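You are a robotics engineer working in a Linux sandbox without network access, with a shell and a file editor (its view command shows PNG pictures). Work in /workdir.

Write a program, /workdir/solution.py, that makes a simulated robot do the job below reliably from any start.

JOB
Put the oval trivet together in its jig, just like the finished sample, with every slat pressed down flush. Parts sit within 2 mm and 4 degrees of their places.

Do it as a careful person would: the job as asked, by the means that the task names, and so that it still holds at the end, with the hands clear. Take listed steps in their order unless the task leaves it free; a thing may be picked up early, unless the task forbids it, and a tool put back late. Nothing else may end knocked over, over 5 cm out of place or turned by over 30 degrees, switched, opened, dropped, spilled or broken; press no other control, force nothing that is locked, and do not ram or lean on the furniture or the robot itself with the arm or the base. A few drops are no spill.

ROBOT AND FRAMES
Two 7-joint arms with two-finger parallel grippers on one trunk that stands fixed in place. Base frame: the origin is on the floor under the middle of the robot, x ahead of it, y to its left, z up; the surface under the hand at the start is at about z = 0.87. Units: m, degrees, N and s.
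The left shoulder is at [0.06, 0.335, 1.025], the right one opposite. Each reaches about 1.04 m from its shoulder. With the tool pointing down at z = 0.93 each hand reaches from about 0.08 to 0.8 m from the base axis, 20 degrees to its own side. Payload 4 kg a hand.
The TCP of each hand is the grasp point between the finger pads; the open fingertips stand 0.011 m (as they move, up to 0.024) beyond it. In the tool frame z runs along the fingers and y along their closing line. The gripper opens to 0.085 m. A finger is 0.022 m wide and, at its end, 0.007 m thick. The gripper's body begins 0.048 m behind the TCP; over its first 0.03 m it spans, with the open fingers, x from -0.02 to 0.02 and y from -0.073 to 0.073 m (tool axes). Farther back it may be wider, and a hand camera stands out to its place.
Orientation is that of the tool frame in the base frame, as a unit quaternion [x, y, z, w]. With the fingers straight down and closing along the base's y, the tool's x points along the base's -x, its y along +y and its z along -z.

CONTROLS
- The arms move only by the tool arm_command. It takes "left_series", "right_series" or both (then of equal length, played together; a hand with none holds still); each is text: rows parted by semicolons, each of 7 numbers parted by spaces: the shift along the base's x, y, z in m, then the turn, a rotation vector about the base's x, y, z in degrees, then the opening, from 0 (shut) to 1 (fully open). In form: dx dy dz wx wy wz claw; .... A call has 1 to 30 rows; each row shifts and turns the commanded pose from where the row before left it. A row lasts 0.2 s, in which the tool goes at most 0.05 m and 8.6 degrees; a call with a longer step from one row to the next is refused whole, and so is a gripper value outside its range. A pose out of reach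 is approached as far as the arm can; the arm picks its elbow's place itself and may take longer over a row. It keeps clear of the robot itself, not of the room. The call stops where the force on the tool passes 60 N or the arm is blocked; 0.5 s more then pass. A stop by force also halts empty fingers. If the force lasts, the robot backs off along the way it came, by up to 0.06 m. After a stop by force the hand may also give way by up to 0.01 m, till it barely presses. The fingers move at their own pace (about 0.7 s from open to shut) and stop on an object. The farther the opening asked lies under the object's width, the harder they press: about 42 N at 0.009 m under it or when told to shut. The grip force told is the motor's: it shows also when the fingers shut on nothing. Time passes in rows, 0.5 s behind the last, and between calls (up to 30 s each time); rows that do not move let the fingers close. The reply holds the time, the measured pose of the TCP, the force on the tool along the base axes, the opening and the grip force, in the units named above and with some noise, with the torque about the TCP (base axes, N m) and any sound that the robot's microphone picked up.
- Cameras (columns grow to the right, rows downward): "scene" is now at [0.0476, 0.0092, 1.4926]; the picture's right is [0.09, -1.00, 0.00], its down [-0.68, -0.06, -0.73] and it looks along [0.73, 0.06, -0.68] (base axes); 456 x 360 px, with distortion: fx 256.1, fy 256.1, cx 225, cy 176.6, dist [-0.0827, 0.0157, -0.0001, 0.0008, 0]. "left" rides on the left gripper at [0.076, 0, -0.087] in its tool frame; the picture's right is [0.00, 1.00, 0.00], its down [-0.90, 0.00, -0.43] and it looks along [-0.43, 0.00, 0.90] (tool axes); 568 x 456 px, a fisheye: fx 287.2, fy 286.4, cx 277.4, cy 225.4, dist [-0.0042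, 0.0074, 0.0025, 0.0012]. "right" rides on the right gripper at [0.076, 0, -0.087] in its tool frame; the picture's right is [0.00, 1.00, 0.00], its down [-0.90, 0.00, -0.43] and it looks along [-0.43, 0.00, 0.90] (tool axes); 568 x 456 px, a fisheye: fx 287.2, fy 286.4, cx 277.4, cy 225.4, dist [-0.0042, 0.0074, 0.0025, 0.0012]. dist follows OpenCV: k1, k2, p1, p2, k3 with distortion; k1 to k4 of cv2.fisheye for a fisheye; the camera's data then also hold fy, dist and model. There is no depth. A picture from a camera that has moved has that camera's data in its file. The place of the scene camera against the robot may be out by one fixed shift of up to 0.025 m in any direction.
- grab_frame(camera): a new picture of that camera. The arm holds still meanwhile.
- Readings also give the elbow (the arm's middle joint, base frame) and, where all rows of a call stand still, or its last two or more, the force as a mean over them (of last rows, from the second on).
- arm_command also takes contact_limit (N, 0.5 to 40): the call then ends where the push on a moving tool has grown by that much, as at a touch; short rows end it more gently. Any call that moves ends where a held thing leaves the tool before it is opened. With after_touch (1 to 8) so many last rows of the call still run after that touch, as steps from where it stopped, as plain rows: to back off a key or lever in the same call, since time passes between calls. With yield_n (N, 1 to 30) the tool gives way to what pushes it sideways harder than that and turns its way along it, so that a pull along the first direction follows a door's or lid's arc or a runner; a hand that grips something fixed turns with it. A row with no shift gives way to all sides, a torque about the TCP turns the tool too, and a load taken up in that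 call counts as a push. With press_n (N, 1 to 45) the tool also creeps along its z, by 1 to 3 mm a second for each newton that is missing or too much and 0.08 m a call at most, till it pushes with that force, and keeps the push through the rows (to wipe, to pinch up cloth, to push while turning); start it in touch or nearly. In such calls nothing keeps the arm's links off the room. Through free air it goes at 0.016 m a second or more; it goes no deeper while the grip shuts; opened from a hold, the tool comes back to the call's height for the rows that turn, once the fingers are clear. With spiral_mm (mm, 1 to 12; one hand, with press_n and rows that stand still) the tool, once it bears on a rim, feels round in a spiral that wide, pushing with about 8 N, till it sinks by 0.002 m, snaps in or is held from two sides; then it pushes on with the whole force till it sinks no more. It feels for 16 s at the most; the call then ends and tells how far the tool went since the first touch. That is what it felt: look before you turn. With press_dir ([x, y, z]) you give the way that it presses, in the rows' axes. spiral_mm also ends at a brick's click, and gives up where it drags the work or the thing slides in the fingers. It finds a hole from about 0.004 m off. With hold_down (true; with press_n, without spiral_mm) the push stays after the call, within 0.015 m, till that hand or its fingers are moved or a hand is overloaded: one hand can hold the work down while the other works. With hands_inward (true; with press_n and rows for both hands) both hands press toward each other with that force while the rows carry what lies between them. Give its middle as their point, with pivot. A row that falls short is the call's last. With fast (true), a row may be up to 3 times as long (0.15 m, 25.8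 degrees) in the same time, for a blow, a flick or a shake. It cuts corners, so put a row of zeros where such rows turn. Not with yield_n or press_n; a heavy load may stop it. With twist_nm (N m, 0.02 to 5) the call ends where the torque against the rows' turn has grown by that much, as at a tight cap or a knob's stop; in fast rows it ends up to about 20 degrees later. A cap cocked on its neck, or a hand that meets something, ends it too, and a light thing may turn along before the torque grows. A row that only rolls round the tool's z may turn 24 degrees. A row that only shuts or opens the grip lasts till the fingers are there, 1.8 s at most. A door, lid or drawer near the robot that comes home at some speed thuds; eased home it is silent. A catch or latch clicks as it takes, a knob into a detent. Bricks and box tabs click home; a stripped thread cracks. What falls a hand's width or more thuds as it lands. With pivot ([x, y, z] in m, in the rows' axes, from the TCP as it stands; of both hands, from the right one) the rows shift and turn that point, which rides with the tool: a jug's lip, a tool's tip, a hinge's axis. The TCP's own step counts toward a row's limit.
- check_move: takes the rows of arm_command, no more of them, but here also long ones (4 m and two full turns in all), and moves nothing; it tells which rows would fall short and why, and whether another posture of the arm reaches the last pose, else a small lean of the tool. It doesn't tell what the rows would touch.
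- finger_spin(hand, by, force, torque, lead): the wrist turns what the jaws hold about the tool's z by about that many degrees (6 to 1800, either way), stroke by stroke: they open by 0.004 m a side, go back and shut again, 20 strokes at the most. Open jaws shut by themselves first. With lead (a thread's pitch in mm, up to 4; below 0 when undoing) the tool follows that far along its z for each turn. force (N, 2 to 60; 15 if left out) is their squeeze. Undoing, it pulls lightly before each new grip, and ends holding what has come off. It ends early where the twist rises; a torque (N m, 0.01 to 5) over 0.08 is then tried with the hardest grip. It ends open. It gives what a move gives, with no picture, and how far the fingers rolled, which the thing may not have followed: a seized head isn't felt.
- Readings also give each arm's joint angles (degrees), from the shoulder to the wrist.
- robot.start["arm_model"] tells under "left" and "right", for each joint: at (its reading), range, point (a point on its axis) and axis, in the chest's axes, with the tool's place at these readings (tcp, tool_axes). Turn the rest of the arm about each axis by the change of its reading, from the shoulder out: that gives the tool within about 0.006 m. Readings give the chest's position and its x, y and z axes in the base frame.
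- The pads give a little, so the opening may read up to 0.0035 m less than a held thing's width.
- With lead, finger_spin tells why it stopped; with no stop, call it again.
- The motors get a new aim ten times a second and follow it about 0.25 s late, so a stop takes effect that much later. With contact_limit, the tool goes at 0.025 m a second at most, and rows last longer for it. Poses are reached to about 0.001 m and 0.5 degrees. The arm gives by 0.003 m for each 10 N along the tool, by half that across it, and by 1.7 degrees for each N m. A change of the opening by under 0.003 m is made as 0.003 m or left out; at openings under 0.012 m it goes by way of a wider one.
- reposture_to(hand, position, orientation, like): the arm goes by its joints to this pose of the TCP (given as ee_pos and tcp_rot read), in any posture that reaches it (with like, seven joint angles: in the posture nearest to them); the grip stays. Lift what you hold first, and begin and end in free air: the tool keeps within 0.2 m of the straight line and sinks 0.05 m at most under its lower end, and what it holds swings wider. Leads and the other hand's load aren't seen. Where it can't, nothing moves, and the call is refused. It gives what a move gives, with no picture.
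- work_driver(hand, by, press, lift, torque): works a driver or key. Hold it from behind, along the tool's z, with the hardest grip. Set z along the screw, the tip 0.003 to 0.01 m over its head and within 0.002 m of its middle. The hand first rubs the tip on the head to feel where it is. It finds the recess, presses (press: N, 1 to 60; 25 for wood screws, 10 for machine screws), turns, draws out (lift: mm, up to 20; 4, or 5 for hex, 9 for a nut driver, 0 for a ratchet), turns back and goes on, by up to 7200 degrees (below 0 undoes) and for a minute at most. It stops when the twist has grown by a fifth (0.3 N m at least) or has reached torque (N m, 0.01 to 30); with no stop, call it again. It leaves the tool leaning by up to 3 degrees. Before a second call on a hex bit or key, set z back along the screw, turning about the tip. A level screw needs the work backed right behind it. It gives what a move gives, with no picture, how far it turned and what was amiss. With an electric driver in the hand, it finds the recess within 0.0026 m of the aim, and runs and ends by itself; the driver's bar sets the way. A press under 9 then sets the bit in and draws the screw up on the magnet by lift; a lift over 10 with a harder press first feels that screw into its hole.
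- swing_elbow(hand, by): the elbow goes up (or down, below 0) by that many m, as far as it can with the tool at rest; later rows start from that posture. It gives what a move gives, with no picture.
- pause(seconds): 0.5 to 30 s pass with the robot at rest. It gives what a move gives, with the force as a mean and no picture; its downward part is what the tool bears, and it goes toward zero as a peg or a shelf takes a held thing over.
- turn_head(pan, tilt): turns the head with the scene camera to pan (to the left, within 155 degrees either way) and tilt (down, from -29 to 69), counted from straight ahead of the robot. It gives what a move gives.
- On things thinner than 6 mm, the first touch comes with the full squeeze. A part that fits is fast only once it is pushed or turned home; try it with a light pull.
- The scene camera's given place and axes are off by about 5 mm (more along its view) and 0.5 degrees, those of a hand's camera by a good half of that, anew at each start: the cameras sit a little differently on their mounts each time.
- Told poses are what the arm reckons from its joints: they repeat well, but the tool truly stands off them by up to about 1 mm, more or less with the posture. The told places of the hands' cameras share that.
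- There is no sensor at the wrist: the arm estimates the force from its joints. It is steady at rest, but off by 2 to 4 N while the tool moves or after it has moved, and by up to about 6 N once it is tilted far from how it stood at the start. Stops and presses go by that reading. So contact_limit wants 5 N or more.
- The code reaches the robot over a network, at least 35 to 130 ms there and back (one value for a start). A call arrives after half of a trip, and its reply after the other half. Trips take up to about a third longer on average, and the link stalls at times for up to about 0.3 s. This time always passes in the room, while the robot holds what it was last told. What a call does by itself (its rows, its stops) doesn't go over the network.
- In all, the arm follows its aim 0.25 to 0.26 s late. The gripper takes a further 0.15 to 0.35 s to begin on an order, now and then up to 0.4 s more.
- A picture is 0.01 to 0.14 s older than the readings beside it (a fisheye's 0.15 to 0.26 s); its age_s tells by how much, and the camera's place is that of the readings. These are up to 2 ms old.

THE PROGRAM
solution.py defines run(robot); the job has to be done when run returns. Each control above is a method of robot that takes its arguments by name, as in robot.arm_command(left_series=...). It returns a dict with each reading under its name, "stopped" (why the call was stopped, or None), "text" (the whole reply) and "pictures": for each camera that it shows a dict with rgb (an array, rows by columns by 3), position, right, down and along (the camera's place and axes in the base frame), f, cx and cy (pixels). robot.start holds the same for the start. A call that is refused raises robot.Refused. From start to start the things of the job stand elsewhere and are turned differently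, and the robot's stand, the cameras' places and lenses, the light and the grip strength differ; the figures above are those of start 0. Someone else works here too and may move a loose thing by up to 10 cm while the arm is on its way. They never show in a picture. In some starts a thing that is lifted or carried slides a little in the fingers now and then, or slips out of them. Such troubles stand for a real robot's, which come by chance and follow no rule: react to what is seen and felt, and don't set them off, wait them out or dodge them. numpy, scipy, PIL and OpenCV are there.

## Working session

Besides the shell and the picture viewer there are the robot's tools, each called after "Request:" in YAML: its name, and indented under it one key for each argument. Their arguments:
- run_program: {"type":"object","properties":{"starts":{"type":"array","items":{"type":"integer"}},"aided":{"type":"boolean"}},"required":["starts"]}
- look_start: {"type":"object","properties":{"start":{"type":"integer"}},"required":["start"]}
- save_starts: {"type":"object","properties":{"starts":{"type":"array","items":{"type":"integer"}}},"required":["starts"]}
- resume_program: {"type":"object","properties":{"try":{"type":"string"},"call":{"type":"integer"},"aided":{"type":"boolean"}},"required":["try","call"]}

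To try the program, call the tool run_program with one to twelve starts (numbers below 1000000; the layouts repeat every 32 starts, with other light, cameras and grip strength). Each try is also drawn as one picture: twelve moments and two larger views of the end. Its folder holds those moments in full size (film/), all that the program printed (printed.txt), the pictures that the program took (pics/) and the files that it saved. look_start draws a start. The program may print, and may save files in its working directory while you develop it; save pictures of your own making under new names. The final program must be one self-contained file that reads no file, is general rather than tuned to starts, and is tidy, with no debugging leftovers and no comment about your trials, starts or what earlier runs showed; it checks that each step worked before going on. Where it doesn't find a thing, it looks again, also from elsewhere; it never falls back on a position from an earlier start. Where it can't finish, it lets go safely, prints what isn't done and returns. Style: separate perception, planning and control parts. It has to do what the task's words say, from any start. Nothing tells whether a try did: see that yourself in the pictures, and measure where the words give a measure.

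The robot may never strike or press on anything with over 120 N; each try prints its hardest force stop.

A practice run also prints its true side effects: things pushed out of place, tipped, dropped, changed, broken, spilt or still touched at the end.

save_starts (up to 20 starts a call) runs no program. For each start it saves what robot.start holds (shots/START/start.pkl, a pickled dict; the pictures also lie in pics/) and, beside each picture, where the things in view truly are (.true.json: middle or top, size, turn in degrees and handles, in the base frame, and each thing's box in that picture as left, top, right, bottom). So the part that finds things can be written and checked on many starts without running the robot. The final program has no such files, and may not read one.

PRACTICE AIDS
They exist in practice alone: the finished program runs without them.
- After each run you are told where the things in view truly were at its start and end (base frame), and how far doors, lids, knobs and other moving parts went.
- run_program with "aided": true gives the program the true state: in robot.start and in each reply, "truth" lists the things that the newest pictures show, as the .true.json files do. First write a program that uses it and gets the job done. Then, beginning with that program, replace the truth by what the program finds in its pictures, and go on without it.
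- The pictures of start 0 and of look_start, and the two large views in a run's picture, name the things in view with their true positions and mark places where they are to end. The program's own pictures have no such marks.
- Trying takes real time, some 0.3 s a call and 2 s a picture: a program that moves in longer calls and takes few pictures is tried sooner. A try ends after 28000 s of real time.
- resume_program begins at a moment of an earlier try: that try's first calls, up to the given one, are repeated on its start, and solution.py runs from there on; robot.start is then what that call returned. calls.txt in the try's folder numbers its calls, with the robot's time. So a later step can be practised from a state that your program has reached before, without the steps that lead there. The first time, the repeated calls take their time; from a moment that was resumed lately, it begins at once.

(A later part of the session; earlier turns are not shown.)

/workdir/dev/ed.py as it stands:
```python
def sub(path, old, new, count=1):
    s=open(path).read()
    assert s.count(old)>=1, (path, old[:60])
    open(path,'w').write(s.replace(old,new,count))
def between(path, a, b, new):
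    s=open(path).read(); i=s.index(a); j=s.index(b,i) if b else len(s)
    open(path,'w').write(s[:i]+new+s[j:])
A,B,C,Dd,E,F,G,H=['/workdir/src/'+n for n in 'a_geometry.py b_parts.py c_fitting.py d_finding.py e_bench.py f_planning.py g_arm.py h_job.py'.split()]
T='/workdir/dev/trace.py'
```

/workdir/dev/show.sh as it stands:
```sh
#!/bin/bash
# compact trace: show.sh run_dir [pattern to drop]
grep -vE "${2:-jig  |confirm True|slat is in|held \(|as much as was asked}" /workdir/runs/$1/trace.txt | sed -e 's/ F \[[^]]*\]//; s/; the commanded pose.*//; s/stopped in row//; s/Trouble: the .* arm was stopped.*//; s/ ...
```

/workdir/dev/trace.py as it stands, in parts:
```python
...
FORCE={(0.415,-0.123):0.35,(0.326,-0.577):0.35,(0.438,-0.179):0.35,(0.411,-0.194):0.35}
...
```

Request:
run_program:
  starts: [1,3,12,9,2,10,0,6,8,11]
  aided: true

```text
start 1: the program ran to its end; ended at 1199 s after 669 calls; force stops 0; side effects: none; picture: runs/017_start1/film.png
truly, at the start (base frame, m): short maple trivet slat middle [0.493, 0.432, 0.891], turned -94.0 degrees; purpleheart trivet slat middle [0.565, 0.366, 0.891], turned -89.0 degrees; long maple trivet slat middle [0.617, 0.366, 0.891], turned -89.0 degrees; short maple trivet slat middle [0.669, 0.367, 0.891], turned -89.0 degrees; long maple trivet slat middle [0.744, 0.445, 0.891], turned 97.0 degrees; long walnut trivet slat middle [0.615, -0.129, 0.891], turned 0.0 degrees; short walnut trivet slat middle [0.532, -0.165, 0.891], turned -10.0 degrees; cherry trivet slat middle [0.615, -0.213, 0.891], turned 0.0 degrees; padauk trivet slat middle [0.615, -0.255, 0.891], turned 0.0 degrees; short walnut trivet slat middle [0.615, -0.297, 0.891], turned 0.0 degrees; long walnut trivet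 slat middle [0.615, -0.339, 0.891], turned 0.0 degrees; cherry trivet slat middle [0.615, -0.381, 0.891], turned 0.0 degrees; second trivet parts board middle [0.615, -0.255, 0.877], turned -90.0 degrees; trivet jig middle [0.61, 0.05, 0.884], turned -90.0 degrees; first trivet parts board middle [0.617, 0.366, 0.877], turned -89.0 degrees
truly, at the end (base frame, m): short maple trivet slat middle [0.678, 0.05, 0.902], turned 90.0 degrees; purpleheart trivet slat middle [0.61, 0.05, 0.902], turned -90.0 degrees; long maple trivet slat middle [0.576, 0.05, 0.902], turned -90.0 degrees; short maple trivet slat middle [0.542, 0.05, 0.902], turned -90.0 degrees; long maple trivet slat middle [0.644, 0.05, 0.902], turned 90.0 degrees; long walnut trivet slat middle [0.61, 0.016, 0.902], turned 0.0 degrees; short walnut trivet slat middle [0.61, -0.052, 0.902], turned 0.0 degrees; cherry trivet slat middle [0.61, -0.018, 0.902], turned 0.0 degrees; padauk trivet slat middle [0.61, 0.05, 0.902], turned 0.0 degrees; short walnut trivet slat middle [0.61, 0.152, 0.902], turned 0.0 degrees; long walnut trivet slat middle [0.61, 0.084, 0.902], turned 0.0 degrees; cherry trivet slat middle [0.61, 0.118, 0.902], turned 0.0 degrees; first trivet parts board middle [0.617, 0.366, 0.877], turned -89.0 degrees; wooden mallet middle [0.648, -0.46, 0.89], turned -88.0 degrees; second trivet parts board middle [0.615, -0.255, 0.877], turned -90.0 degrees; glue bottle middle [0.82, 0.7, 0.959], turned -70.0 degrees
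truly, parts that move: standing dowel slides from 0 (shut) to 21 (open) mm: 0 at the start, 0 to 0 on the way, 0 at the end
key (0.376, -0.116) 0.0
666 The trivet is together.
repostures 31
tops [0, 0, 0, 0, 0, 0, 0, 0, 0, 0, 0]

start 3: the program ran to its end; ended at 1282 s after 697 calls; force stops 0; side effects: none; picture: runs/017_start3/film.png
truly, at the start (base frame, m): short maple trivet slat middle [0.427, 0.226, 0.891], turned -81.0 degrees; purpleheart trivet slat middle [0.478, 0.234, 0.891], turned -81.0 degrees; long maple trivet slat middle [0.53, 0.242, 0.891], turned -81.0 degrees; short maple trivet slat middle [0.581, 0.25, 0.891], turned -81.0 degrees; long maple trivet slat middle [0.632, 0.258, 0.891], turned -81.0 degrees; long walnut trivet slat middle [0.561, -0.277, 0.891], turned -1.0 degrees; short walnut trivet slat middle [0.648, -0.317, 0.891], turned 178.0 degrees; cherry trivet slat middle [0.56, -0.361, 0.891], turned -1.0 degrees; padauk trivet slat middle [0.56, -0.403, 0.891], turned -1.0 degrees; short walnut trivet slat middle [0.559, -0.445, 0.891], turned -1.0 degrees; long walnut trivet slat middle [0.559, -0.487, 0.891], turned -1.0 degrees; cherry trivet slat middle [0.558, -0.529, 0.891], turned -1.0 degrees; first trivet parts board middle [0.53, 0.242, 0.877], turned -81.0 degrees; trivet jig middle [0.56, -0.1, 0.884], turned -90.0 degrees; second trivet parts board middle [0.56, -0.403, 0.877], turned -91.0 degrees; finished sample middle [0.803, -0.063, 0.99], turned -90.0 degrees
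truly, at the end (base frame, m): short maple trivet slat middle [0.628, -0.1, 0.902], turned -90.0 degrees; purpleheart trivet slat middle [0.56, -0.1, 0.902], turned -90.0 degrees; long maple trivet slat middle [0.594, -0.1, 0.902], turned -90.0 degrees; short maple trivet slat middle [0.492, -0.1, 0.902], turned -90.0 degrees; long maple trivet slat middle [0.526, -0.1, 0.902], turned 90.0 degrees; long walnut trivet slat middle [0.56, -0.134, 0.902], turned 0.0 degrees; short walnut trivet slat middle [0.56, -0.202, 0.902], turned -180.0 degrees; cherry trivet slat middle [0.56, -0.032, 0.902], turned 0.0 degrees; padauk trivet slat middle [0.56, -0.1, 0.902], turned 0.0 degrees; short walnut trivet slat middle [0.56, 0.002, 0.902], turned 0.0 degrees; long walnut trivet slat middle [0.56, -0.066, 0.902], turned 0.0 degrees; cherry trivet slat middle [0.56, -0.168, 0.902], turned 0.0 degrees; second trivet parts board middle [0.561, -0.4, 0.877], turned -91.0 degrees; wooden mallet middle [0.598, -0.61, 0.89], turned -88.0 degrees; first trivet parts board middle [0.53, 0.242, 0.877], turned -81.0 degrees; glue bottle middle [0.77, 0.55, 0.959], turned -70.0 degrees
truly, parts that move: standing dowel slides from 0 (shut) to 21 (open) mm: 0 at the start, 0 to 0 on the way, 0 at the end
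key (0.442, -0.261) 0.0
95 Trouble: the right arm was stopped: stopped in row 13 (right hand): the held thing left the tool; the commanded pose is now the measured one.
509 Trouble: the right arm was stopped: stopped in row 5 (right hand): the held thing left the tool; the commanded pose is now the measured one.
530 Trouble: the right arm was stopped: stopped in row 6 (right hand): the held thing left the tool; the commanded pose is now the measured one.
694 The trivet is together.
repostures 40
tops [0, 0, 0, 0, 0, 0, 0, 0, 0, 0, 0]

start 12: the program ran to its end; ended at 1512 s after 799 calls; force stops 1, the hardest at 60 N; side effects: none; picture: runs/017_start12/film.png
truly, at the start (base frame, m): short maple trivet slat middle [0.597, 0.378, 0.891], turned 79.0 degrees; purpleheart trivet slat middle [0.632, 0.29, 0.891], turned -99.0 degrees; long maple trivet slat middle [0.684, 0.282, 0.891], turned -99.0 degrees; short maple trivet slat middle [0.735, 0.274, 0.891], turned -99.0 degrees; long maple trivet slat middle [0.825, 0.296, 0.891], turned -76.0 degrees; long walnut trivet slat middle [0.715, -0.229, 0.891], turned 0.0 degrees; short walnut trivet slat middle [0.715, -0.271, 0.891], turned 0.0 degrees; cherry trivet slat middle [0.715, -0.313, 0.891], turned 0.0 degrees; padauk trivet slat middle [0.715, -0.355, 0.891], turned 0.0 degrees; short walnut trivet slat middle [0.715, -0.397, 0.891], turned 0.0 degrees; long walnut trivet slat middle [0.715, -0.439, 0.891], turned 0.0 degrees; cherry trivet slat middle [0.715, -0.481, 0.891], turned 0.0 degrees
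truly, at the end (base frame, m): short maple trivet slat middle [0.643, -0.05, 0.902], turned -90.0 degrees; purpleheart trivet slat middle [0.71, -0.05, 0.902], turned 90.0 degrees; long maple trivet slat middle [0.744, -0.05, 0.902], turned -90.0 degrees; short maple trivet slat middle [0.778, -0.05, 0.902], turned -90.0 degrees; long maple trivet slat middle [0.676, -0.05, 0.902], turned -90.0 degrees; long walnut trivet slat middle [0.71, -0.016, 0.902], turned -180.0 degrees; short walnut trivet slat middle [0.71, 0.052, 0.902], turned 0.0 degrees; cherry trivet slat middle [0.71, -0.118, 0.902], turned 0.0 degrees; padauk trivet slat middle [0.71, -0.05, 0.902], turned 0.0 degrees; short walnut trivet slat middle [0.71, -0.152, 0.902], turned 0.0 degrees; long walnut trivet slat middle [0.71, -0.084, 0.902], turned 0.0 degrees; cherry trivet slat middle [0.71, 0.018, 0.902], turned 0.0 degrees; second trivet parts board middle [0.715, -0.354, 0.877], turned -90.0 degrees; first trivet parts board middle [0.684, 0.282, 0.877], turned -99.0 degrees; wooden mallet middle [0.748, -0.56, 0.89], turned -88.0 degrees
truly, parts that move: standing dowel slides from 0 (shut) to 21 (open) mm: 0 at the start, 0 to 0 on the way, 0 at the end
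key (0.338, -0.575) 0.0
260 Trouble: the robot refused a call: it found no way there; nothing moved.
264 Trouble: the robot refused a call: it found no way there; nothing moved.
268 Trouble: the robot refused a call: it found no way there; nothing moved.
272 Trouble: the robot refused a call: it found no way there; nothing moved.
276 Trouble: the robot refused a call: it found no way there; nothing moved.
280 Trouble: the robot refused a call: it found no way there; nothing moved.
284 Trouble: the robot refused a call: it found no way there; nothing moved.
288 Trouble: the robot refused a call: it found no way there; nothing moved.
290 Trouble: the left arm was stopped: stopped in row 8 (left hand): the held thing left the tool; the commanded pose is now the measured one.
416 Trouble: the right arm was stopped: stopped in row 8 (right hand): the held thing left the tool; the commanded pose is now the measured one.
796 The trivet is together.
repostures 52
tops [0, 0, 0, 0, 0, 0, 0, 0, 0, 0, 0]

start 9: the program ran to its end; ended at 1189 s after 660 calls; force stops 0; side effects: none; picture: runs/017_start9/film.png
truly, at the start (base frame, m): short maple trivet slat middle [0.532, 0.313, 0.891], turned -84.0 degrees; purpleheart trivet slat middle [0.613, 0.305, 0.891], turned -90.0 degrees; long maple trivet slat middle [0.665, 0.305, 0.891], turned -90.0 degrees; short maple trivet slat middle [0.717, 0.305, 0.891], turned -90.0 degrees; long maple trivet slat middle [0.769, 0.305, 0.891], turned -90.0 degrees; long walnut trivet slat middle [0.665, -0.179, 0.891], turned 0.0 degrees; short walnut trivet slat middle [0.804, -0.192, 0.891], turned -79.0 degrees; cherry trivet slat middle [0.665, -0.263, 0.891], turned 0.0 degrees; padauk trivet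 slat middle [0.665, -0.305, 0.891], turned 0.0 degrees; short walnut trivet slat middle [0.665, -0.347, 0.891], turned 0.0 degrees; long walnut trivet slat middle [0.665, -0.389, 0.891], turned 0.0 degrees; cherry trivet slat middle [0.665, -0.431, 0.891], turned 0.0 degrees; first trivet parts board middle [0.665, 0.305, 0.877], turned -90.0 degrees; trivet jig middle [0.66, 0.0, 0.884], turned -90.0 degrees
truly, at the end (base frame, m): short maple trivet slat middle [0.592, 0.0, 0.902], turned -90.0 degrees; purpleheart trivet slat middle [0.66, 0.0, 0.902], turned 90.0 degrees; long maple trivet slat middle [0.626, 0.0, 0.902], turned 90.0 degrees; short maple trivet slat middle [0.728, 0.0, 0.902], turned -90.0 degrees; long maple trivet slat middle [0.694, 0.0, 0.902], turned -90.0 degrees; long walnut trivet slat middle [0.66, -0.034, 0.902], turned 0.0 degrees; short walnut trivet slat middle [0.66, 0.102, 0.902], turned 0.0 degrees; cherry trivet slat middle [0.66, -0.068, 0.902], turned 0.0 degrees; padauk trivet slat middle [0.66, 0.0, 0.902], turned 0.0 degrees; short walnut trivet slat middle [0.66, -0.102, 0.902], turned 0.0 degrees; long walnut trivet slat middle [0.66, 0.034, 0.902], turned 0.0 degrees; cherry trivet slat middle [0.66, 0.068, 0.902], turned 0.0 degrees; second trivet parts board middle [0.665, -0.305, 0.877], turned -90.0 degrees; first trivet parts board middle [0.666, 0.305, 0.877], turned -90.0 degrees; wooden mallet middle [0.698, -0.51, 0.89], turned -88.0 degrees; glue bottle middle [0.87, 0.65, 0.959], turned -70.0 degrees
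truly, parts that move: standing dowel slides from 0 (shut) to 21 (open) mm: 0 at the start, 0 to 0 on the way, 0 at the end; standing screw slides from 0 (shut) to 20 (open) mm: 0 at the start, 0 to 0 on the way, 0 at the end
key (0.43, -0.565) 0.0
205 Trouble: the left arm was stopped: stopped in row 7 (left hand): the held thing left the tool; the commanded pose is now the measured one.
657 The trivet is together.
repostures 39
tops [0, 0, 0, 0, 0, 0, 0, 0, 0, 0, 0]

start 2: the program ran to its end; ended at 1246 s after 705 calls; force stops 0; side effects: none; picture: runs/017_start2/film.png
truly, at the start (base frame, m): short maple trivet slat middle [0.529, 0.407, 0.891], turned -90.0 degrees; purpleheart trivet slat middle [0.581, 0.407, 0.891], turned -90.0 degrees; long maple trivet slat middle [0.633, 0.406, 0.891], turned -90.0 degrees; short maple trivet slat middle [0.685, 0.406, 0.891], turned -90.0 degrees; long maple trivet slat middle [0.737, 0.405, 0.891], turned -90.0 degrees; long walnut trivet slat middle [0.665, -0.079, 0.891], turned 0.0 degrees; short walnut trivet slat middle [0.665, -0.121, 0.891], turned 0.0 degrees; cherry trivet slat middle [0.665, -0.163, 0.891], turned 0.0 degrees; padauk trivet slat middle [0.665, -0.205, 0.891], turned 0.0 degrees; short walnut trivet slat middle [0.665, -0.247, 0.891], turned 0.0 degrees; long walnut trivet slat middle [0.665, -0.289, 0.891], turned 0.0 degrees; cherry trivet slat middle [0.793, -0.142, 0.891], turned -96.0 degrees; first trivet parts board middle [0.633, 0.406, 0.877], turned -90.0 degrees; trivet jig middle [0.66, 0.1, 0.884], turned -90.0 degrees; wooden mallet middle [0.698, -0.41, 0.89], turned -88.0 degrees
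truly, at the end (base frame, m): short maple trivet slat middle [0.592, 0.1, 0.902], turned -90.0 degrees; purpleheart trivet slat middle [0.66, 0.1, 0.902], turned -90.0 degrees; long maple trivet slat middle [0.626, 0.1, 0.902], turned -90.0 degrees; short maple trivet slat middle [0.728, 0.1, 0.902], turned 90.0 degrees; long maple trivet slat middle [0.694, 0.1, 0.902], turned 90.0 degrees; long walnut trivet slat middle [0.66, 0.066, 0.902], turned 0.0 degrees; short walnut trivet slat middle [0.66, -0.002, 0.902], turned 0.0 degrees; cherry trivet slat middle [0.66, 0.032, 0.902], turned 0.0 degrees; padauk trivet slat middle [0.66, 0.1, 0.902], turned 0.0 degrees; short walnut trivet slat middle [0.66, 0.202, 0.902], turned 0.0 degrees; long walnut trivet slat middle [0.66, 0.134, 0.902], turned 0.0 degrees; cherry trivet slat middle [0.66, 0.168, 0.902], turned 180.0 degrees; first trivet parts board middle [0.634, 0.406, 0.877], turned -91.0 degrees; wooden mallet middle [0.698, -0.41, 0.89], turned -88.0 degrees; second trivet parts board middle [0.665, -0.205, 0.877], turned -90.0 degrees
truly, parts that move: standing dowel slides from 0 (shut) to 21 (open) mm: 0 at the start, 0 to 0 on the way, 0 at the end
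key (0.394, -0.594) 0.0
255 Trouble: the long maple slat does not sit flush.
702 The trivet is together.
repostures 44
tops [0, 0, 0, 0, 0, 0, 0, 0, 0, 0, 0]

start 10: the program ran to its end; ended at 1206 s after 654 calls; force stops 0; side effects: none; picture: runs/017_start10/film.png
truly, at the start (base frame, m): short maple trivet slat middle [0.526, 0.467, 0.891], turned 95.0 degrees; purpleheart trivet slat middle [0.607, 0.37, 0.891], turned -93.0 degrees; long maple trivet slat middle [0.659, 0.368, 0.891], turned -93.0 degrees; short maple trivet slat middle [0.711, 0.366, 0.891], turned -93.0 degrees; long maple trivet slat middle [0.8, 0.431, 0.891], turned -95.0 degrees; long walnut trivet slat middle [0.596, -0.127, 0.891], turned -2.0 degrees; short walnut trivet slat middle [0.567, -0.173, 0.891], turned -10.0 degrees; cherry trivet slat middle [0.665, -0.213, 0.891], turned 0.0 degrees; padauk trivet slat middle [0.665, -0.255, 0.891], turned 0.0 degrees; short walnut trivet slat middle [0.665, -0.297, 0.891], turned 0.0 degrees; long walnut trivet slat middle [0.665, -0.339, 0.891], turned 0.0 degrees; cherry trivet slat middle [0.665, -0.381, 0.891], turned 0.0 degrees; trivet jig middle [0.66, 0.05, 0.884], turned -90.0 degrees; first trivet parts board middle [0.659, 0.368, 0.877], turned -93.0 degrees
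truly, at the end (base frame, m): short maple trivet slat middle [0.728, 0.05, 0.902], turned -90.0 degrees; purpleheart trivet slat middle [0.66, 0.05, 0.902], turned 90.0 degrees; long maple trivet slat middle [0.694, 0.05, 0.902], turned 90.0 degrees; short maple trivet slat middle [0.592, 0.05, 0.902], turned -90.0 degrees; long maple trivet slat middle [0.626, 0.05, 0.902], turned -90.0 degrees; long walnut trivet slat middle [0.66, 0.016, 0.902], turned 0.0 degrees; short walnut trivet slat middle [0.66, -0.052, 0.902], turned 0.0 degrees; cherry trivet slat middle [0.66, -0.018, 0.902], turned 0.0 degrees; padauk trivet slat middle [0.66, 0.05, 0.902], turned 0.0 degrees; short walnut trivet slat middle [0.66, 0.152, 0.902], turned 0.0 degrees; long walnut trivet slat middle [0.66, 0.084, 0.902], turned 0.0 degrees; cherry trivet slat middle [0.66, 0.118, 0.902], turned 0.0 degrees; first trivet parts board middle [0.659, 0.368, 0.877], turned -93.0 degrees; wooden mallet middle [0.698, -0.46, 0.89], turned -88.0 degrees; second trivet parts board middle [0.665, -0.255, 0.877], turned -90.0 degrees
truly, parts that move: standing dowel slides from 0 (shut) to 21 (open) mm: 0 at the start, 0 to 0 on the way, 0 at the end
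key (0.375, -0.065) 0.0
651 The trivet is together.
repostures 35
tops [0, 0, 0, 0, 0, 0, 0, 0, 0, 0, 0]

start 0: the program ran to its end; ended at 2098 s after 1051 calls; force stops 0; side effects: none; picture: runs/017_start0/film.png
truly, at the start (base frame, m): short maple trivet slat middle [0.534, 0.39, 0.891], turned -95.0 degrees; purpleheart trivet slat middle [0.586, 0.386, 0.891], turned -95.0 degrees; long maple trivet slat middle [0.638, 0.381, 0.891], turned -95.0 degrees; short maple trivet slat middle [0.69, 0.377, 0.891], turned -95.0 degrees; long maple trivet slat middle [0.742, 0.373, 0.891], turned -95.0 degrees; long walnut trivet slat middle [0.665, -0.129, 0.891], turned 0.0 degrees; short walnut trivet slat middle [0.665, -0.171, 0.891], turned 0.0 degrees; cherry trivet slat middle [0.665, -0.213, 0.891], turned 0.0 degrees; padauk trivet slat middle [0.665, -0.255, 0.891], turned 0.0 degrees; short walnut trivet slat middle [0.665, -0.297, 0.891], turned 0.0 degrees; long walnut trivet slat middle [0.665, -0.339, 0.891], turned 0.0 degrees; cherry trivet slat middle [0.665, -0.381, 0.891], turned 0.0 degrees; trivet jig middle [0.66, 0.05, 0.884], turned -90.0 degrees; first trivet parts board middle [0.638, 0.381, 0.877], turned -95.0 degrees
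truly, at the end (base frame, m): short maple trivet slat middle [0.728, 0.05, 0.902], turned 90.0 degrees; purpleheart trivet slat middle [0.66, 0.05, 0.902], turned 90.0 degrees; long maple trivet slat middle [0.694, 0.05, 0.902], turned 90.0 degrees; short maple trivet slat middle [0.592, 0.05, 0.902], turned -90.0 degrees; long maple trivet slat middle [0.626, 0.05, 0.902], turned 90.0 degrees; long walnut trivet slat middle [0.66, 0.016, 0.902], turned 0.0 degrees; short walnut trivet slat middle [0.66, -0.052, 0.902], turned 0.0 degrees; cherry trivet slat middle [0.66, 0.118, 0.902], turned 0.0 degrees; padauk trivet slat middle [0.66, 0.05, 0.902], turned 0.0 degrees; short walnut trivet slat middle [0.66, 0.152, 0.902], turned 0.0 degrees; long walnut trivet slat middle [0.66, 0.084, 0.902], turned 180.0 degrees; cherry trivet slat middle [0.66, -0.018, 0.902], turned 0.0 degrees; first trivet parts board middle [0.638, 0.381, 0.877], turned -95.0 degrees; wooden mallet middle [0.698, -0.46, 0.89], turned -88.0 degrees; second trivet parts board middle [0.665, -0.255, 0.877], turned -90.0 degrees; glue bottle middle [0.87, 0.7, 0.959], turned -70.0 degrees
truly, parts that move: standing dowel slides from 0 (shut) to 21 (open) mm: 0 at the start, 0 to 0 on the way, 0 at the end
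key (0.415, -0.123) 0.35
95 Trouble: forced drop.
162 Trouble: forced drop.
264 Trouble: the long maple slat is not where it was.
285 Trouble: forced drop.
372 Trouble: the left arm was stopped: stopped in row 7 (left hand): the force on the tool changed by as much as was asked; the commanded pose now lies on
390 Trouble: the left arm fell short of its pose.
408 Trouble: the left arm was stopped: stopped in row 6 (left hand): the force on the tool changed by as much as was asked; the commanded pose now lies on
483 Trouble: forced drop.
643 Trouble: forced drop.
786 Trouble: forced drop.
854 Trouble: forced drop.
1048 The trivet is together.
repostures 85
tops [0, 0, 0, 0, 0, 0, 0, 0, 0, 0, 0]

start 6: the program ran to its end; ended at 2126 s after 1086 calls; force stops 0; side effects: trivet cross3 is still touched; picture: runs/017_start6/film.png
truly, at the start (base frame, m): short maple trivet slat middle [0.473, 0.482, 0.891], turned 49.0 degrees; purpleheart trivet slat middle [0.563, 0.405, 0.891], turned -90.0 degrees; long maple trivet slat middle [0.615, 0.405, 0.891], turned -90.0 degrees; short maple trivet slat middle [0.752, 0.419, 0.891], turned -93.0 degrees; long maple trivet slat middle [0.695, 0.457, 0.891], turned 90.0 degrees; long walnut trivet slat middle [0.615, -0.079, 0.891], turned 0.0 degrees; short walnut trivet slat middle [0.555, -0.119, 0.891], turned -2.0 degrees; cherry trivet slat middle [0.615, -0.163, 0.891], turned 0.0 degrees; padauk trivet slat middle [0.615, -0.205, 0.891], turned 0.0 degrees; short walnut trivet slat middle [0.615, -0.247, 0.891], turned 0.0 degrees; long walnut trivet slat middle [0.615, -0.289, 0.891], turned 0.0 degrees; cherry trivet slat middle [0.615, -0.331, 0.891], turned 0.0 degrees; wooden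 mallet middle [0.648, -0.41, 0.89], turned -88.0 degrees; trivet jig middle [0.61, 0.1, 0.884], turned -90.0 degrees
truly, at the end (base frame, m): short maple trivet slat middle [0.707, 0.106, 0.902], turned -86.0 degrees; purpleheart trivet slat middle [0.638, 0.102, 0.902], turned -86.0 degrees; long maple trivet slat middle [0.678, 0.105, 0.937], turned -90.0 degrees; short maple trivet slat middle [0.589, 0.028, 0.904], turned -87.0 degrees; long maple trivet slat middle [0.605, 0.099, 0.902], turned 94.0 degrees; long walnut trivet slat middle [0.615, -0.079, 0.891], turned 0.0 degrees; short walnut trivet slat middle [0.555, -0.119, 0.891], turned -2.0 degrees; cherry trivet slat middle [0.615, -0.163, 0.891], turned 0.0 degrees; padauk trivet slat middle [0.635, 0.102, 0.95], turned 4.0 degrees; short walnut trivet slat middle [0.615, -0.247, 0.891], turned 0.0 degrees; long walnut trivet slat middle [0.615, -0.289, 0.891], turned 0.0 degrees; cherry trivet slat middle [0.615, -0.331, 0.891], turned 0.0 degrees; trivet jig middle [0.638, 0.102, 0.884], turned -86.0 degrees; finished sample middle [0.857, 0.112, 0.99], turned -88.0 degrees; wooden mallet middle [0.648, -0.41, 0.89], turned -88.0 degrees; first trivet parts board middle [0.615, 0.405, 0.877], turned -90.0 degrees
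truly, parts that move: standing dowel slides from 0 (shut) to 21 (open) mm: 0 at the start, 0 to 0 on the way, 0 at the end
key (0.326, -0.577) 0.35
166 Trouble: forced drop.
321 Trouble: forced drop.
346 Trouble: forced drop.
369 Trouble: forced drop.
391 Trouble: forced drop.
416 Trouble: the jig is not where it was.
443 Trouble: the padauk slat is not where it was.
513 Trouble: the padauk slat does not go into its slot.
526 Trouble: the padauk slat is not where it was.
553 Trouble: the jig is not where it was.
587 Trouble: forced drop.
614 Trouble: forced drop.
637 Trouble: forced drop.
682 Trouble: the jig is not where it was.
716 Trouble: forced drop.
744 Trouble: forced drop.
798 Trouble: the jig is not where it was.
826 Trouble: the padauk slat is not where it was.
891 Trouble: the jig is not where it was.
915 Trouble: the padauk slat is not where it was.
986 Trouble: the padauk slat does not go into its slot.
998 Trouble: the padauk slat is not where it was.
1029 Trouble: the jig is not where it was.
1058 Trouble: the left arm was stopped: stopped in row 6 (left hand): the force on the tool changed by as much as was asked; the commanded pose now lies on
1083 Trouble: the jig is not where it was.
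CAP
repostures 134
tops [-11, -11, -11, -11, -11, -11, 0, 0, 1, 4, 38, 51, 51]

start 8: the program ran to its end; ended at 2247 s after 1114 calls; force stops 0; side effects: none; picture: runs/017_start8/film.png
truly, at the start (base frame, m): short maple trivet slat middle [0.439, 0.214, 0.891], turned 18.0 degrees; purpleheart trivet slat middle [0.501, 0.401, 0.891], turned -93.0 degrees; long maple trivet slat middle [0.571, 0.314, 0.891], turned -89.0 degrees; short maple trivet slat middle [0.611, 0.253, 0.891], turned -78.0 degrees; long maple trivet slat middle [0.675, 0.315, 0.891], turned -89.0 degrees; long walnut trivet slat middle [0.565, -0.179, 0.891], turned 0.0 degrees; short walnut trivet slat middle [0.565, -0.221, 0.891], turned 0.0 degrees; cherry trivet slat middle [0.565, -0.263, 0.891], turned 0.0 degrees; padauk trivet slat middle [0.698, -0.27, 0.891], turned -99.0 degrees; short walnut trivet slat middle [0.565, -0.347, 0.891], turned 0.0 degrees; long walnut trivet slat middle [0.565, -0.389, 0.891], turned 0.0 degrees; cherry trivet slat middle [0.565, -0.431, 0.891], turned 0.0 degrees; trivet jig middle [0.56, 0.0, 0.884], turned -90.0 degrees; first trivet parts board middle [0.571, 0.314, 0.877], turned -89.0 degrees; second trivet parts board middle [0.565, -0.305, 0.877], turned -90.0 degrees; finished sample middle [0.807, 0.04, 0.99], turned -89.0 degrees
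truly, at the end (base frame, m): short maple trivet slat middle [0.628, 0.0, 0.902], turned -90.0 degrees; purpleheart trivet slat middle [0.56, 0.0, 0.902], turned -90.0 degrees; long maple trivet slat middle [0.526, 0.0, 0.902], turned -90.0 degrees; short maple trivet slat middle [0.492, 0.0, 0.902], turned -90.0 degrees; long maple trivet slat middle [0.594, 0.0, 0.902], turned -90.0 degrees; long walnut trivet slat middle [0.56, -0.034, 0.902], turned 0.0 degrees; short walnut trivet slat middle [0.56, 0.102, 0.902], turned 0.0 degrees; cherry trivet slat middle [0.56, 0.068, 0.902], turned -180.0 degrees; padauk trivet slat middle [0.56, 0.0, 0.902], turned 180.0 degrees; short walnut trivet slat middle [0.56, -0.102, 0.902], turned 0.0 degrees; long walnut trivet slat middle [0.56, 0.034, 0.902], turned 0.0 degrees; cherry trivet slat middle [0.56, -0.068, 0.902], turned 0.0 degrees; wooden mallet middle [0.598, -0.51, 0.89], turned -88.0 degrees; first trivet parts board middle [0.571, 0.314, 0.877], turned -89.0 degrees; second trivet parts board middle [0.565, -0.307, 0.877], turned -90.0 degrees; glue bottle middle [0.77, 0.65, 0.959], turned -70.0 degrees
truly, parts that move: standing dowel slides from 0 (shut) to 21 (open) mm: 0 at the start, 0 to 0 on the way, 0 at the end
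key (0.438, -0.179) 0.35
171 Trouble: forced drop.
291 Trouble: forced drop.
431 Trouble: forced drop.
495 Trouble: forced drop.
633 Trouble: forced drop.
651 Trouble: the cherry slat is not where it was.
746 Trouble: the cherry slat is not between the fingers.
832 Trouble: forced drop.
911 Trouble: forced drop.
1111 The trivet is together.
repostures 110
tops [0, 0, 0, 0, 0, 0, 0, 0, 0, 0, 0]

start 11: the program ran to its end; ended at 2034 s after 1003 calls; force stops 0; side effects: none; picture: runs/017_start11/film.png
truly, at the start (base frame, m): short maple trivet slat middle [0.476, 0.321, 0.891], turned 47.0 degrees; purpleheart trivet slat middle [0.563, 0.255, 0.891], turned -90.0 degrees; long maple trivet slat middle [0.615, 0.255, 0.891], turned -90.0 degrees; short maple trivet slat middle [0.667, 0.255, 0.891], turned -90.0 degrees; long maple trivet slat middle [0.719, 0.255, 0.891], turned -90.0 degrees; long walnut trivet slat middle [0.615, -0.229, 0.891], turned 0.0 degrees; short walnut trivet slat middle [0.615, -0.271, 0.891], turned 0.0 degrees; cherry trivet slat middle [0.75, -0.261, 0.891], turned 87.0 degrees; padauk trivet slat middle [0.615, -0.355, 0.891], turned 0.0 degrees; short walnut trivet slat middle [0.491, -0.297, 0.891], turned -92.0 degrees; long walnut trivet slat middle [0.615, -0.439, 0.891], turned 0.0 degrees; cherry trivet slat middle [0.615, -0.481, 0.891], turned 0.0 degrees; first trivet parts board middle [0.615, 0.255, 0.877], turned -90.0 degrees; trivet jig middle [0.61, -0.05, 0.884], turned -90.0 degrees; second trivet parts board middle [0.615, -0.355, 0.877], turned -90.0 degrees
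truly, at the end (base frame, m): short maple trivet slat middle [0.542, -0.05, 0.902], turned -90.0 degrees; purpleheart trivet slat middle [0.61, -0.05, 0.902], turned -90.0 degrees; long maple trivet slat middle [0.577, -0.05, 0.902], turned -90.0 degrees; short maple trivet slat middle [0.678, -0.05, 0.902], turned 90.0 degrees; long maple trivet slat middle [0.644, -0.05, 0.902], turned -90.0 degrees; long walnut trivet slat middle [0.61, -0.016, 0.902], turned 0.0 degrees; short walnut trivet slat middle [0.61, 0.052, 0.902], turned 0.0 degrees; cherry trivet slat middle [0.61, 0.018, 0.902], turned 0.0 degrees; padauk trivet slat middle [0.61, -0.05, 0.902], turned 0.0 degrees; short walnut trivet slat middle [0.611, -0.152, 0.902], turned -180.0 degrees; long walnut trivet slat middle [0.61, -0.084, 0.902], turned 0.0 degrees; cherry trivet slat middle [0.61, -0.118, 0.902], turned 0.0 degrees; second trivet parts board middle [0.617, -0.35, 0.877], turned -89.0 degrees; wooden mallet middle [0.648, -0.56, 0.89], turned -88.0 degrees; first trivet parts board middle [0.621, 0.255, 0.877], turned -90.0 degrees; glue bottle middle [0.82, 0.6, 0.959], turned -70.0 degrees
truly, parts that move: standing dowel slides from 0 (shut) to 21 (open) mm: 0 at the start, 0 to 0 on the way, 0 at the end; standing screw slides from 0 (shut) to 20 (open) mm: 0 at the start, 0 to 0 on the way, 0 at the end
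key (0.411, -0.194) 0.35
96 Trouble: forced drop.
134 Trouble: forced drop.
262 Trouble: forced drop.
283 Trouble: the right arm was stopped: stopped in row 5 (right hand): the force on the tool changed by as much as was asked; the commanded pose now lies 
341 Trouble: forced drop.
402 Trouble: forced drop.
483 Trouble: forced drop.
545 Trouble: forced drop.
567 Trouble: forced drop.
649 Trouble: forced drop.
784 Trouble: forced drop.
807 Trouble: forced drop.
1000 The trivet is together.
repostures 91
tops [0, 0, 0, 0, 0, 0, 0, 0, 0, 0, 0]
```

```bash
cd /workdir
cp -r src /tmp/src_017; dev/show.sh 017_start6 "confirm True|slat is in|held \(|as much as was asked" | cut -c1-1000 | head -14
```

```text
 p 9: -23.7; p 18: -23.7; p 9: -23.7; p 18: -23.7; touch [np.float64(0.3), np.float64(0.3)] jig [609.7 100.4 890.0 0.0 0.0 0.1] [-2.9 2.8 1.8 -0.3 -0.1 -0.3] [0.2 -0.2 -5.0 0.3 0.1 -0.0]; survey [609.3 430.4] False gone [] new ['long maple [695.0 457.0 891.0] h90 q0', 'long maple [615.0 405.0 891.0] h90 q0', 'purpleheart [563.0 405.0 891.0] h90 q0', 'shor; survey [610.1 -229.6] False gone [] new ['long walnut [615.0 -78.0 891.0] h0 q0', 'cherry [615.0 -331.0 891.0] h0 q0', 'padauk [615.0 -204.0 891.0] h0 q0', 'long walnut ; survey [609.7 100.4] False gone [] new [] missing ['short maple']; survey [409.5 250.1] False gone [] new ['short maple [473.0 482.0 892.0] h49 q0'] missing [];
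116 == short maple left t 17 l 25 r 0 op 26 c 0.6 from [472.6 481.9 892.0] to 0; jig (0.98 0.97 201) [0.2 -0.4 -0.0 0.0 0.0 0.0]; lined [-0.4 0.2 0.2 0.4 0.1 0.3]; jig (0.97 0.96 199) [0.1 -0.0 -0.1 0.0 -0.0 0.0]; lined [-0.9 0.2 -0.3 0.1 0.1 0.2]; p 12: [0.1 0.1 0.9 -0.2 -0.2]; p 24: [0.1 0.1 0.8 -0.2 -0.1]; p 9: -0.0; p 18: -0.1; p 9: -0.2; p 18: -0.3;
153 == long maple left t 17 l 25 r 0 op 26 c 0.2 from [614.6 405.4 891.1] to 1; FORCED DROP carry 2 11; >> Trouble: forced drop.; survey [643.2 100.5] True gone [] new ['long maple [638.0 304.0 895.0] h89 q0'] missing [];
180 == long maple left t 17 l 25 r 0 op 26 c 0.2 from [638.0 304.3 895.1] to 1; jig (0.89 0.91 254) [0.2 -0.1 0.3 0.1 0.0 -0.1]; lined [0.2 0.1 0.0 -0.1 -0.1 -0.1]; jig (0.94 0.93 289) [0.4 -0.3 0.1 0.1 0.1 -0.1]; lined [0.0 0.0 -0.0 -0.2 -0.2 -0.2]; p 12: [-0.3 0.1 3.0 -0.7 -0.0]; p 24: [-0.2 0.2 -0.6 -1.2 -0.2]; p 9: -0.0; p 18: -0.1; p 9: -0.1; p 18: -0.2;
214 == purpleheart left t 17 l 25 r 0 op 26 c 0.2 from [562.6 405.1 891.1] to 2; jig (0.87 0.89 430) [0.4 -0.3 0.3 0.0 0.1 0.0]; lined [0.4 -0.4 0.5 -0.1 0.0 -0.1]; jig (0.88 0.89 453) [0.5 -0.6 0.4 -0.0 0.1 0.1]; lined [-0.1 -0.4 -0.1 -0.1 0.0 -0.1]; p 12: [-0.2 -0.2 3.3 0.1 0.2]; p 24: [-0.6 0.1 -0.2 -0.6 0.2]; p 9: 0.3; p 18: 0.1; p 9: -0.0; p 18: -0.1;
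247 == long maple left t 17 l 25 r 0 op 26 c 0.2 from [694.6 457.5 891.1] to 3; jig (0.86 0.89 621) [0.4 -0.5 0.7 0.0 0.2 0.0]; lined [0.3 -0.4 -0.8 0.1 0.0 -0.3]; jig (0.90 0.92 644) [0.6 -0.6 0.6 -0.0 0.2 0.0]; lined [0.5 -0.4 0.4 -0.0 0.0 0.1]; p 12: [-0.5 0.2 -0.2 -0.7 -0.3]; p 24: [-0.5 0.1 -0.3 -0.7 -0.4]; p 9: 0.2; p 18: 0.1; p 9: 0.3; p 18: 0.2;
278 == short maple left t 17 l 25 r 0 op 26 c 0.2 from [751.6 419.3 891.0] to 4; jig (0.89 0.92 851) [0.8 -0.6 0.8 0.1 0.2 0.1]; lined [0.0 -0.0 0.5 -0.1 0.1 -0.0]; jig (0.89 0.90 880) [0.4 -0.9 0.6 0.0 0.2 0.0]; lined [0.4 -0.0 -0.0 -0.0 0.1 0.0]; p 12: [-0.2 -0.2 0.7 -0.7 -0.0]; p 24: [-0.2 -0.2 -0.3 -0.6 0.2]; p 9: 0.2; p 18: 0.1; p 9: 0.0; p 18: 0.0;
308 == padauk right t 17 l 35 r 0 op 26 c 0.4 from [614.9 -204.4 891.1] to 5; FORCED DROP carry 8 11; >> Trouble: forced drop.; survey [609.7 100.7] True gone [] new ['padauk [610.0 101.0 913.0] h-0 q0'] missing [];
336 == padauk right t 17 l 35 r 0 op 26 c 0.3 from [610.3 100.8 913.4] to 5; FORCED DROP carry 1 4; >> Trouble: forced drop.; survey [608.2 106.0] True gone [] new ['padauk [609.0 111.0 919.0] h-0 q0'] missing [];
361 == padauk right t 17 l 35 r 0 op 26 c 0.3 from [609.2 111.2 919.1] to 5; FORCED DROP rise 0 5; >> Trouble: forced drop.; survey [608.9 110.2] True gone [] new ['padauk [610.0 112.0 919.0] h179 q0'] missing [];
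383 == padauk right t 17 l 35 r 0 op 26 c 0.3 from [609.6 111.7 919.2] to 5; FORCED DROP rise 2 5; >> Trouble: forced drop.; survey [609.7 111.8] True gone [] new ['padauk [607.0 113.0 926.0] h-0 q0'] missing [];
405 == padauk right t 17 l 35 r 0 op 26 c 0.3 from [606.6 112.6 926.3] to 5; jig (0.24 0.29 674) [0.1 0.3 0.8 0.0 0.0 1.0]; >> Trouble: the jig is not where it was.;
437 == padauk right t 17 l 35 r 0 op 26 c 0.7 from [450.2 100.2 882.0] to 5; confirm False (0.56 0.00 108) [0.0 0.6 0.1 -0.0 -0.0 -0.1] true-est [-1.8 -0.2 15.0]; >> Trouble: the padauk slat is not where it was.; survey [450.2 100.2] True gone [] new ['padauk [450.0 102.0 898.0] h90 q0'] missing [];
457 == padauk left t 17 l 35 r 0 op 26 c 0.8 from [450.4 101.8 897.7] to 5; jig (0.64 0.62 624) [-0.3 -0.1 0.2 0.0 -0.0 -0.0]; lined [0.3 -0.2 0.6 -0.3 0.1 -0.2]; jig (0.64 0.59 637) [0.1 -0.0 -0.1 0.0 0.1 -0.0]; lined [0.5 -0.4 -0.5 -0.3 -0.0 -0.1]; p 12: [0.5 -0.0 25.1 0.1 0.2]; p 24: [0.8 -0.0 24.6 -0.7 0.3]; p S2: [0.2 0.2 24.6 0.1 -0.6]; p 12: [-0.6 -0.2 24.3 0.1 -0.1]; p 24: [-0.2 -0.2 23.8 -0.9 -0.0]; p S2: [0.6 0.1 23.9 0.2 1.7]; p 12: [-1.1 -0.4 23.6 0.2 1.3]; p 24: [-1.0 -0.4 23.4 0.0 1.6]; p S2: [-4.4 -0.9 23.5 0.9 1.2]; p 12: [-4.4 -0.7 23.3 0.7 1.9]; p 24: [-4.2 -0.8 22.9 0.1 1.8]; jig (0.60 0.53 721) [0.0 -0.1 0.2 -0.0 0.0 -0.0]; lined [-0.3 0.1 -0.1 0.1 -0.2 -0.2]; p 12: [-0.8 0.3 27.8 0.2 -0.1]; p 24: [-0.8 0.3 27.6 -0.1 -0.2]; p S3: [-12.7 0.0 26.9 3.2 -1.2]; p 12: [-12.7 0.0 26.8 2.9 -1.2]; p 24: [-12.7 0.1 26.3 2.1 -1.2]; p S3: [-14.9 0.0 22.7 6.2 -1.3]; p 12: [-14.7 -0.0 22.6 6.2 -1.2]; p 24: [-14.6 0.1 22.5 6.4 -1.0]; p S3: [-15.9 0.1 22.6 7.2 -1.8]; p 12: [-15.7 0
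```

```bash
cd /workdir; dev/show.sh 017_start12 | cut -c1-1300 | sed -n '5,9p'; grep -h "60 N\|force on the tool passed\|STOP" runs/017_start12/trace.txt | cut -c1-200; echo; dev/show.sh 017_start2 | cut -c1-1000 | sed -n '5,7p'; for s in 1 3 12 9 2 10 0 8 11; do grep -h "touch \[" runs/017_start$s/trace.txt | cut -c1-50; grep -h seated runs/017_start$s/trace.txt | awk '{printf "%s%s%s,%s ",$4,substr($5,1,1),$6,$7}'; echo; done
```

```text
190 == short maple left t 17 l 25 r 0 op 26 c 0.8 from [594.5 378.1 891.0] to 4; lined [-0.1 -0.4 -0.5 0.0 0.0 0.1]; lined [0.3 0.2 -0.6 0.1 -0.0 0.0]; p 12: [-0.2 0.4 5.1 -0.3 0.1]; p 24: [-0.6 0.2 2.3 -1.0 0.1]; p 9: 3.2; p 18: -0.3; p 9: -0.0; p 18: -0.1;
230 == short maple left t 17 l 25 r 0 op 26 c 4.3 from [734.1 273.6 891.0] to [500.3 -50.4 882.0];
245 == short maple left t -51 l 63 r 0 op 26 c 3.6 from [500.2 -51.0 882.0] to 0; POSTURE left [-35.0 60.0 -73.0 112.0 176.0 -13.0 -105.0] [350.9 542.9 1242.0]; POSTURE left [-34.0 63.0 -72.0 105.0 172.0 -26.0 -93.0] [364.0 546.9 1218.9]; POSTURE left [-23.0 47.0 -45.0 105.0 127.0 -40.0 -55.0] [336.0 457.0 1315.9]; POSTURE left [-1.0 75.0 -26.0 23.0 142.0 -79.0 -89.0] [464.8 341.8 1138.0]; POSTURE left [-27.0 26.0 -46.0 106.0 124.0 -53.0 -69.0] [214.9 419.1 1405.9]; HOME left [-27.0 26.0 -46.0 106.0 124.0 -53.0 -69.0]; >> Trouble: the robot refused a call: it found no way there; nothing moved.; POSTURE left [-27.0 26.0 -46.0 106.0 124.0 -53.0 -69.0] [214.9 419.1 1405.9]; POSTURE left [-18.0 49.0 -39.0 94.0 130.0 -47.0 -61.0] [355.0 434.0 1305.9]; POSTURE left [-27.0 26.0 -46.0 105.0 124.0 -54.0 -69.0] [216.1 418.1 1406.1]; HOME left [-27.0 26.0 -46.0 105.0 124.0 -54.0 -69.0]; >> Trouble: the robot refused a call: it found no way there; nothing moved.; POSTURE left [-27.0 26.0 -46.0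 105.0 124.0 -54.0 -69.0] [216.1 418.1 1406.1]; POSTURE left [-18.0 49.0 -39.0 94.0 130.0 -46.0 -61.0] [356.1 435.8 1305.3]; POSTURE left [-27.0 26.0 -46.0 105.0 124.0 -54.0 -69.0] [216.0 418.0 1405.0]; HOME left [-27.0 26.0 -46.0 105.0 124.0 -54.0 -69.0]; >> Trouble: the robot refused a call: it found 
309 == short maple left t -51 l 63 r 0 op 26 c 3.4 from [546.0 -50.4 882.0] to 0; lined [-0.2 0.1 0.1 -0.3 0.2 -0.1]; lined [-0.6 0.3 0.0 -0.1 -0.1 -0.1]; p 12: [0.3 -0.1 5.8 -0.7 -0.1]; p 24: [0.1 -0.2 3.2 -2.3 -0.3]; p 9: 5.2; p 18: 5.1; p 9: 1.0; p 18: 1.0; p 9: 5.1; p 18: -0.3; p 26: -0.4; p 9: -0.2; p 18: -0.3; p 26: -0.4;
362 == padauk right t 17 l 35 r 0 op 26 c 0.4 from [715.3 -355.2 891.0] to 5; lined [0.1 0.2 -0.1 0.0 -0.1 -0.2]; lined [0.1 0.2 0.0 0.0 -0.1 -0.1]; p 12: [0.6 0.3 11.6 -1.0 0.4]; p 24: [0.6 0.3 8.9 -1.2 0.4]; p S2: [-0.5 -0.4 6.0 -0.0 0.9]; p 12: [-0.5 -0.4 5.9 -0.0 0.7]; p 24: [-0.4 -0.3 5.5 -0.5 0.8]; p S2: [-0.8 -0.2 5.6 0.5 0.4]; p 12: [-0.2 -0.7 1.9 -0.4 0.6]; p 24: [0.0 -0.5 0.7 -2.0 0.5]; p 9: -0.5; p 18: -0.7; p 9: -0.3; p 18: -0.5;
243 445s    STOP stopped in row 9 (left hand): the force on the tool changed by as much as was asked; the commanded pose now lies on the row's line, as far along as the tool got
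290 521s    STOP stopped in row 8 (left hand): the held thing left the tool; the commanded pose is now the measured one
381 706s    STOP stopped in row 5 (right hand): the force on the tool changed by as much as was asked; the commanded pose now lies on the row's line, as far along as the tool got
416 795s    STOP stopped in row 8 (right hand): the held thing left the tool; the commanded pose is now the measured one
444 854s    STOP stopped in row 4 (right hand): the force on the tool changed by as much as was asked; the commanded pose now lies on the row's line, as far along as the tool got
482 946s    STOP stopped in row 5 (right hand): the force on the tool changed by as much as was asked; the commanded pose now lies on the row's line, as far along as the tool got
498 974s    STOP stopped in row 5 (right hand): the force on the tool passed its limit at 60 N (the readings are from after the stop); the commanded pose is now the measured one
514 999s    STOP stopped in row 4 (right hand): the force on the tool changed by as much as was asked; the commanded pose now lies on the row's line, as far along as the tool got
552 1068s    STOP stopped in row 5 (right hand): the force on the tool changed by as much as was asked; the commanded pose now lies on the row's line, as far along as the tool got
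598 1158s    STOP stopped in row 5 (right hand): the force on the tool changed by as much as was asked; the commanded pose now lies on the row's line, as far along as the tool got
640 1243s    STOP stopped in row 8 (left hand): the force on the tool changed by as much as was asked; the commanded pose now lies on the row's line, as far along as the tool got

201 == long maple left t 17 l 25 r 0 op 26 c 0.2 from [634.8 406.9 891.1] to 3; lined [0.4 -0.4 -0.3 0.1 -0.2 -0.1]; lined [0.4 -0.1 0.0 0.1 -0.1 -0.1]; p 12: [-0.5 -0.2 5.6 0.7 0.4]; p 24: [-0.1 -0.1 3.1 0.3 0.3]; p 9: 6.2; p 18: 6.1; p 9: 0.9; p 18: 0.9; p 9: 6.1; p 18: 6.0; p 26: 5.9; p 34: 6.0; p 9: 6.1; p 18: 6.0; p 26: 5.9; p 34: 5.6; p 9: 6.0; p 18: 5.8; p 26: 5.8; p 34: 5.8; >> Trouble: the long maple slat does not sit flush.; p 9: 6.2; p 18: 6.0; p 9: 1.1; p 18: 1.0; p 9: 5.7; p 18: 5.4; p 26: -0.5; p 9: -0.3; p 18: -0.3; p 26: -0.4;
279 == short maple left t 17 l 25 r 0 op 26 c 0.2 from [530.1 408.0 891.0] to 4; lined [0.7 -0.1 0.2 0.3 -0.2 0.0]; lined [-0.4 -0.3 -0.4 -0.3 0.1 -0.5]; p 12: [0.4 0.2 0.9 0.2 0.2]; p 24: [0.1 -0.0 -1.7 -0.7 0.0]; p 9: -0.1; p 18: -0.2; p 9: -0.0; p 18: -0.1;
313 == padauk right t 17 l 35 r 0 op 26 c 0.4 from [665.8 -205.2 890.6] to 5; lined [0.6 0.1 -0.6 0.1 -0.0 -0.4]; lined [-0.1 0.4 -0.1 0.0 0.1 0.2]; p 12: [2.0 0.4 12.7 0.1 -0.0]; p 24: [1.3 0.3 9.4 -1.5 0.1]; p S2: [0.5 0.2 2.1 0.0 -0.3]; p 12: [0.5 0.4 1.4 -0.8 -0.3]; p 24: [0.3 0.2 0.3 -2.2 -0.2]; p 9: 1.0; p 18: -0.3; p 9: 0.1; p 18: -0.0;
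66 124s touch [np.float64(-0.0), np.float64(0.3)] 
0T(0.84,0.66 1T(0.89,0.71 2T(0.90,0.78 3T(0.77,0.55 4T(0.73,0.54 5T(0.85,0.88 6T(0.80,0.87 7T(0.80,0.84 8T(0.84,0.84 9T(0.82,0.91 10T(0.84,0.85 11T(0.82,0.87 
61 119s touch [np.float64(0.4), np.float64(0.7)] j
0T(0.85,0.70 1T(0.80,0.61 2T(0.82,0.73 3T(0.72,0.50 4T(0.66,0.45 5T(0.85,0.94 6T(0.82,0.89 7T(0.78,0.78 8T(0.86,0.88 9T(0.83,0.86 10T(0.84,0.88 11T(0.82,0.85 
61 120s touch [np.float64(1.1), np.float64(-0.1)] 
1T(0.83,0.62 2T(0.87,0.75 3T(0.71,0.47 4T(0.74,0.51 0T(0.83,0.61 5T(0.88,0.82 6T(0.86,0.91 8T(0.87,0.75 9T(0.84,0.76 10T(0.78,0.79 11T(0.77,0.86 7T(0.74,0.81 
61 122s touch [np.float64(1.0), np.float64(-0.0)] 
0T(0.87,0.74 1T(0.85,0.67 2T(0.89,0.77 3T(0.78,0.57 4T(0.77,0.60 5T(0.86,0.95 6T(0.82,0.89 7T(0.78,0.84 8T(0.86,0.88 9T(0.80,0.87 10T(0.87,0.88 11T(0.80,0.87 
65 123s touch [np.float64(0.5), np.float64(2.2)] j
0T(0.77,0.55 1T(0.82,0.61 2T(0.86,0.74 3T(0.79,0.58 4T(0.69,0.54 5T(0.84,0.94 6T(0.80,0.88 7T(0.76,0.86 8T(0.83,0.83 9T(0.80,0.85 10T(0.80,0.83 11T(0.81,0.86 
61 123s touch [np.float64(0.8), np.float64(0.4)] j
0T(0.87,0.72 1T(0.86,0.72 2T(0.87,0.70 3T(0.77,0.57 4T(0.80,0.63 5T(0.84,0.91 6T(0.85,0.91 7T(0.82,0.88 8T(0.84,0.87 9T(0.81,0.89 10T(0.85,0.89 11T(0.81,0.87 
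61 118s touch [np.float64(-0.3), np.float64(0.9)] 
0T(0.80,0.72 1T(0.84,0.64 2T(0.79,0.68 3T(0.71,0.52 4T(0.73,0.56 5T(0.84,0.87 6T(0.89,0.83 8T(0.88,0.80 9T(0.82,0.80 10T(0.80,0.79 11T(0.85,0.79 7T(0.78,0.85 
65 125s touch [np.float64(1.2), np.float64(0.9)] j
0T(0.87,0.72 1T(0.87,0.68 2T(0.87,0.75 3T(0.79,0.60 4T(0.74,0.56 5T(0.88,0.93 6T(0.82,0.92 7T(0.83,0.83 8T(0.80,0.79 10T(0.85,0.90 11T(0.83,0.90 9T(0.84,0.86 
61 123s touch [np.float64(0.5), np.float64(0.8)] j
0T(0.87,0.77 1T(0.89,0.74 2T(0.86,0.76 4T(0.71,0.61 3T(0.77,0.63 5T(0.86,0.88 6T(0.85,0.90 7T(0.83,0.85 8T(0.81,0.82 9T(0.87,0.81 10T(0.86,0.83 11T(0.83,0.88 
```

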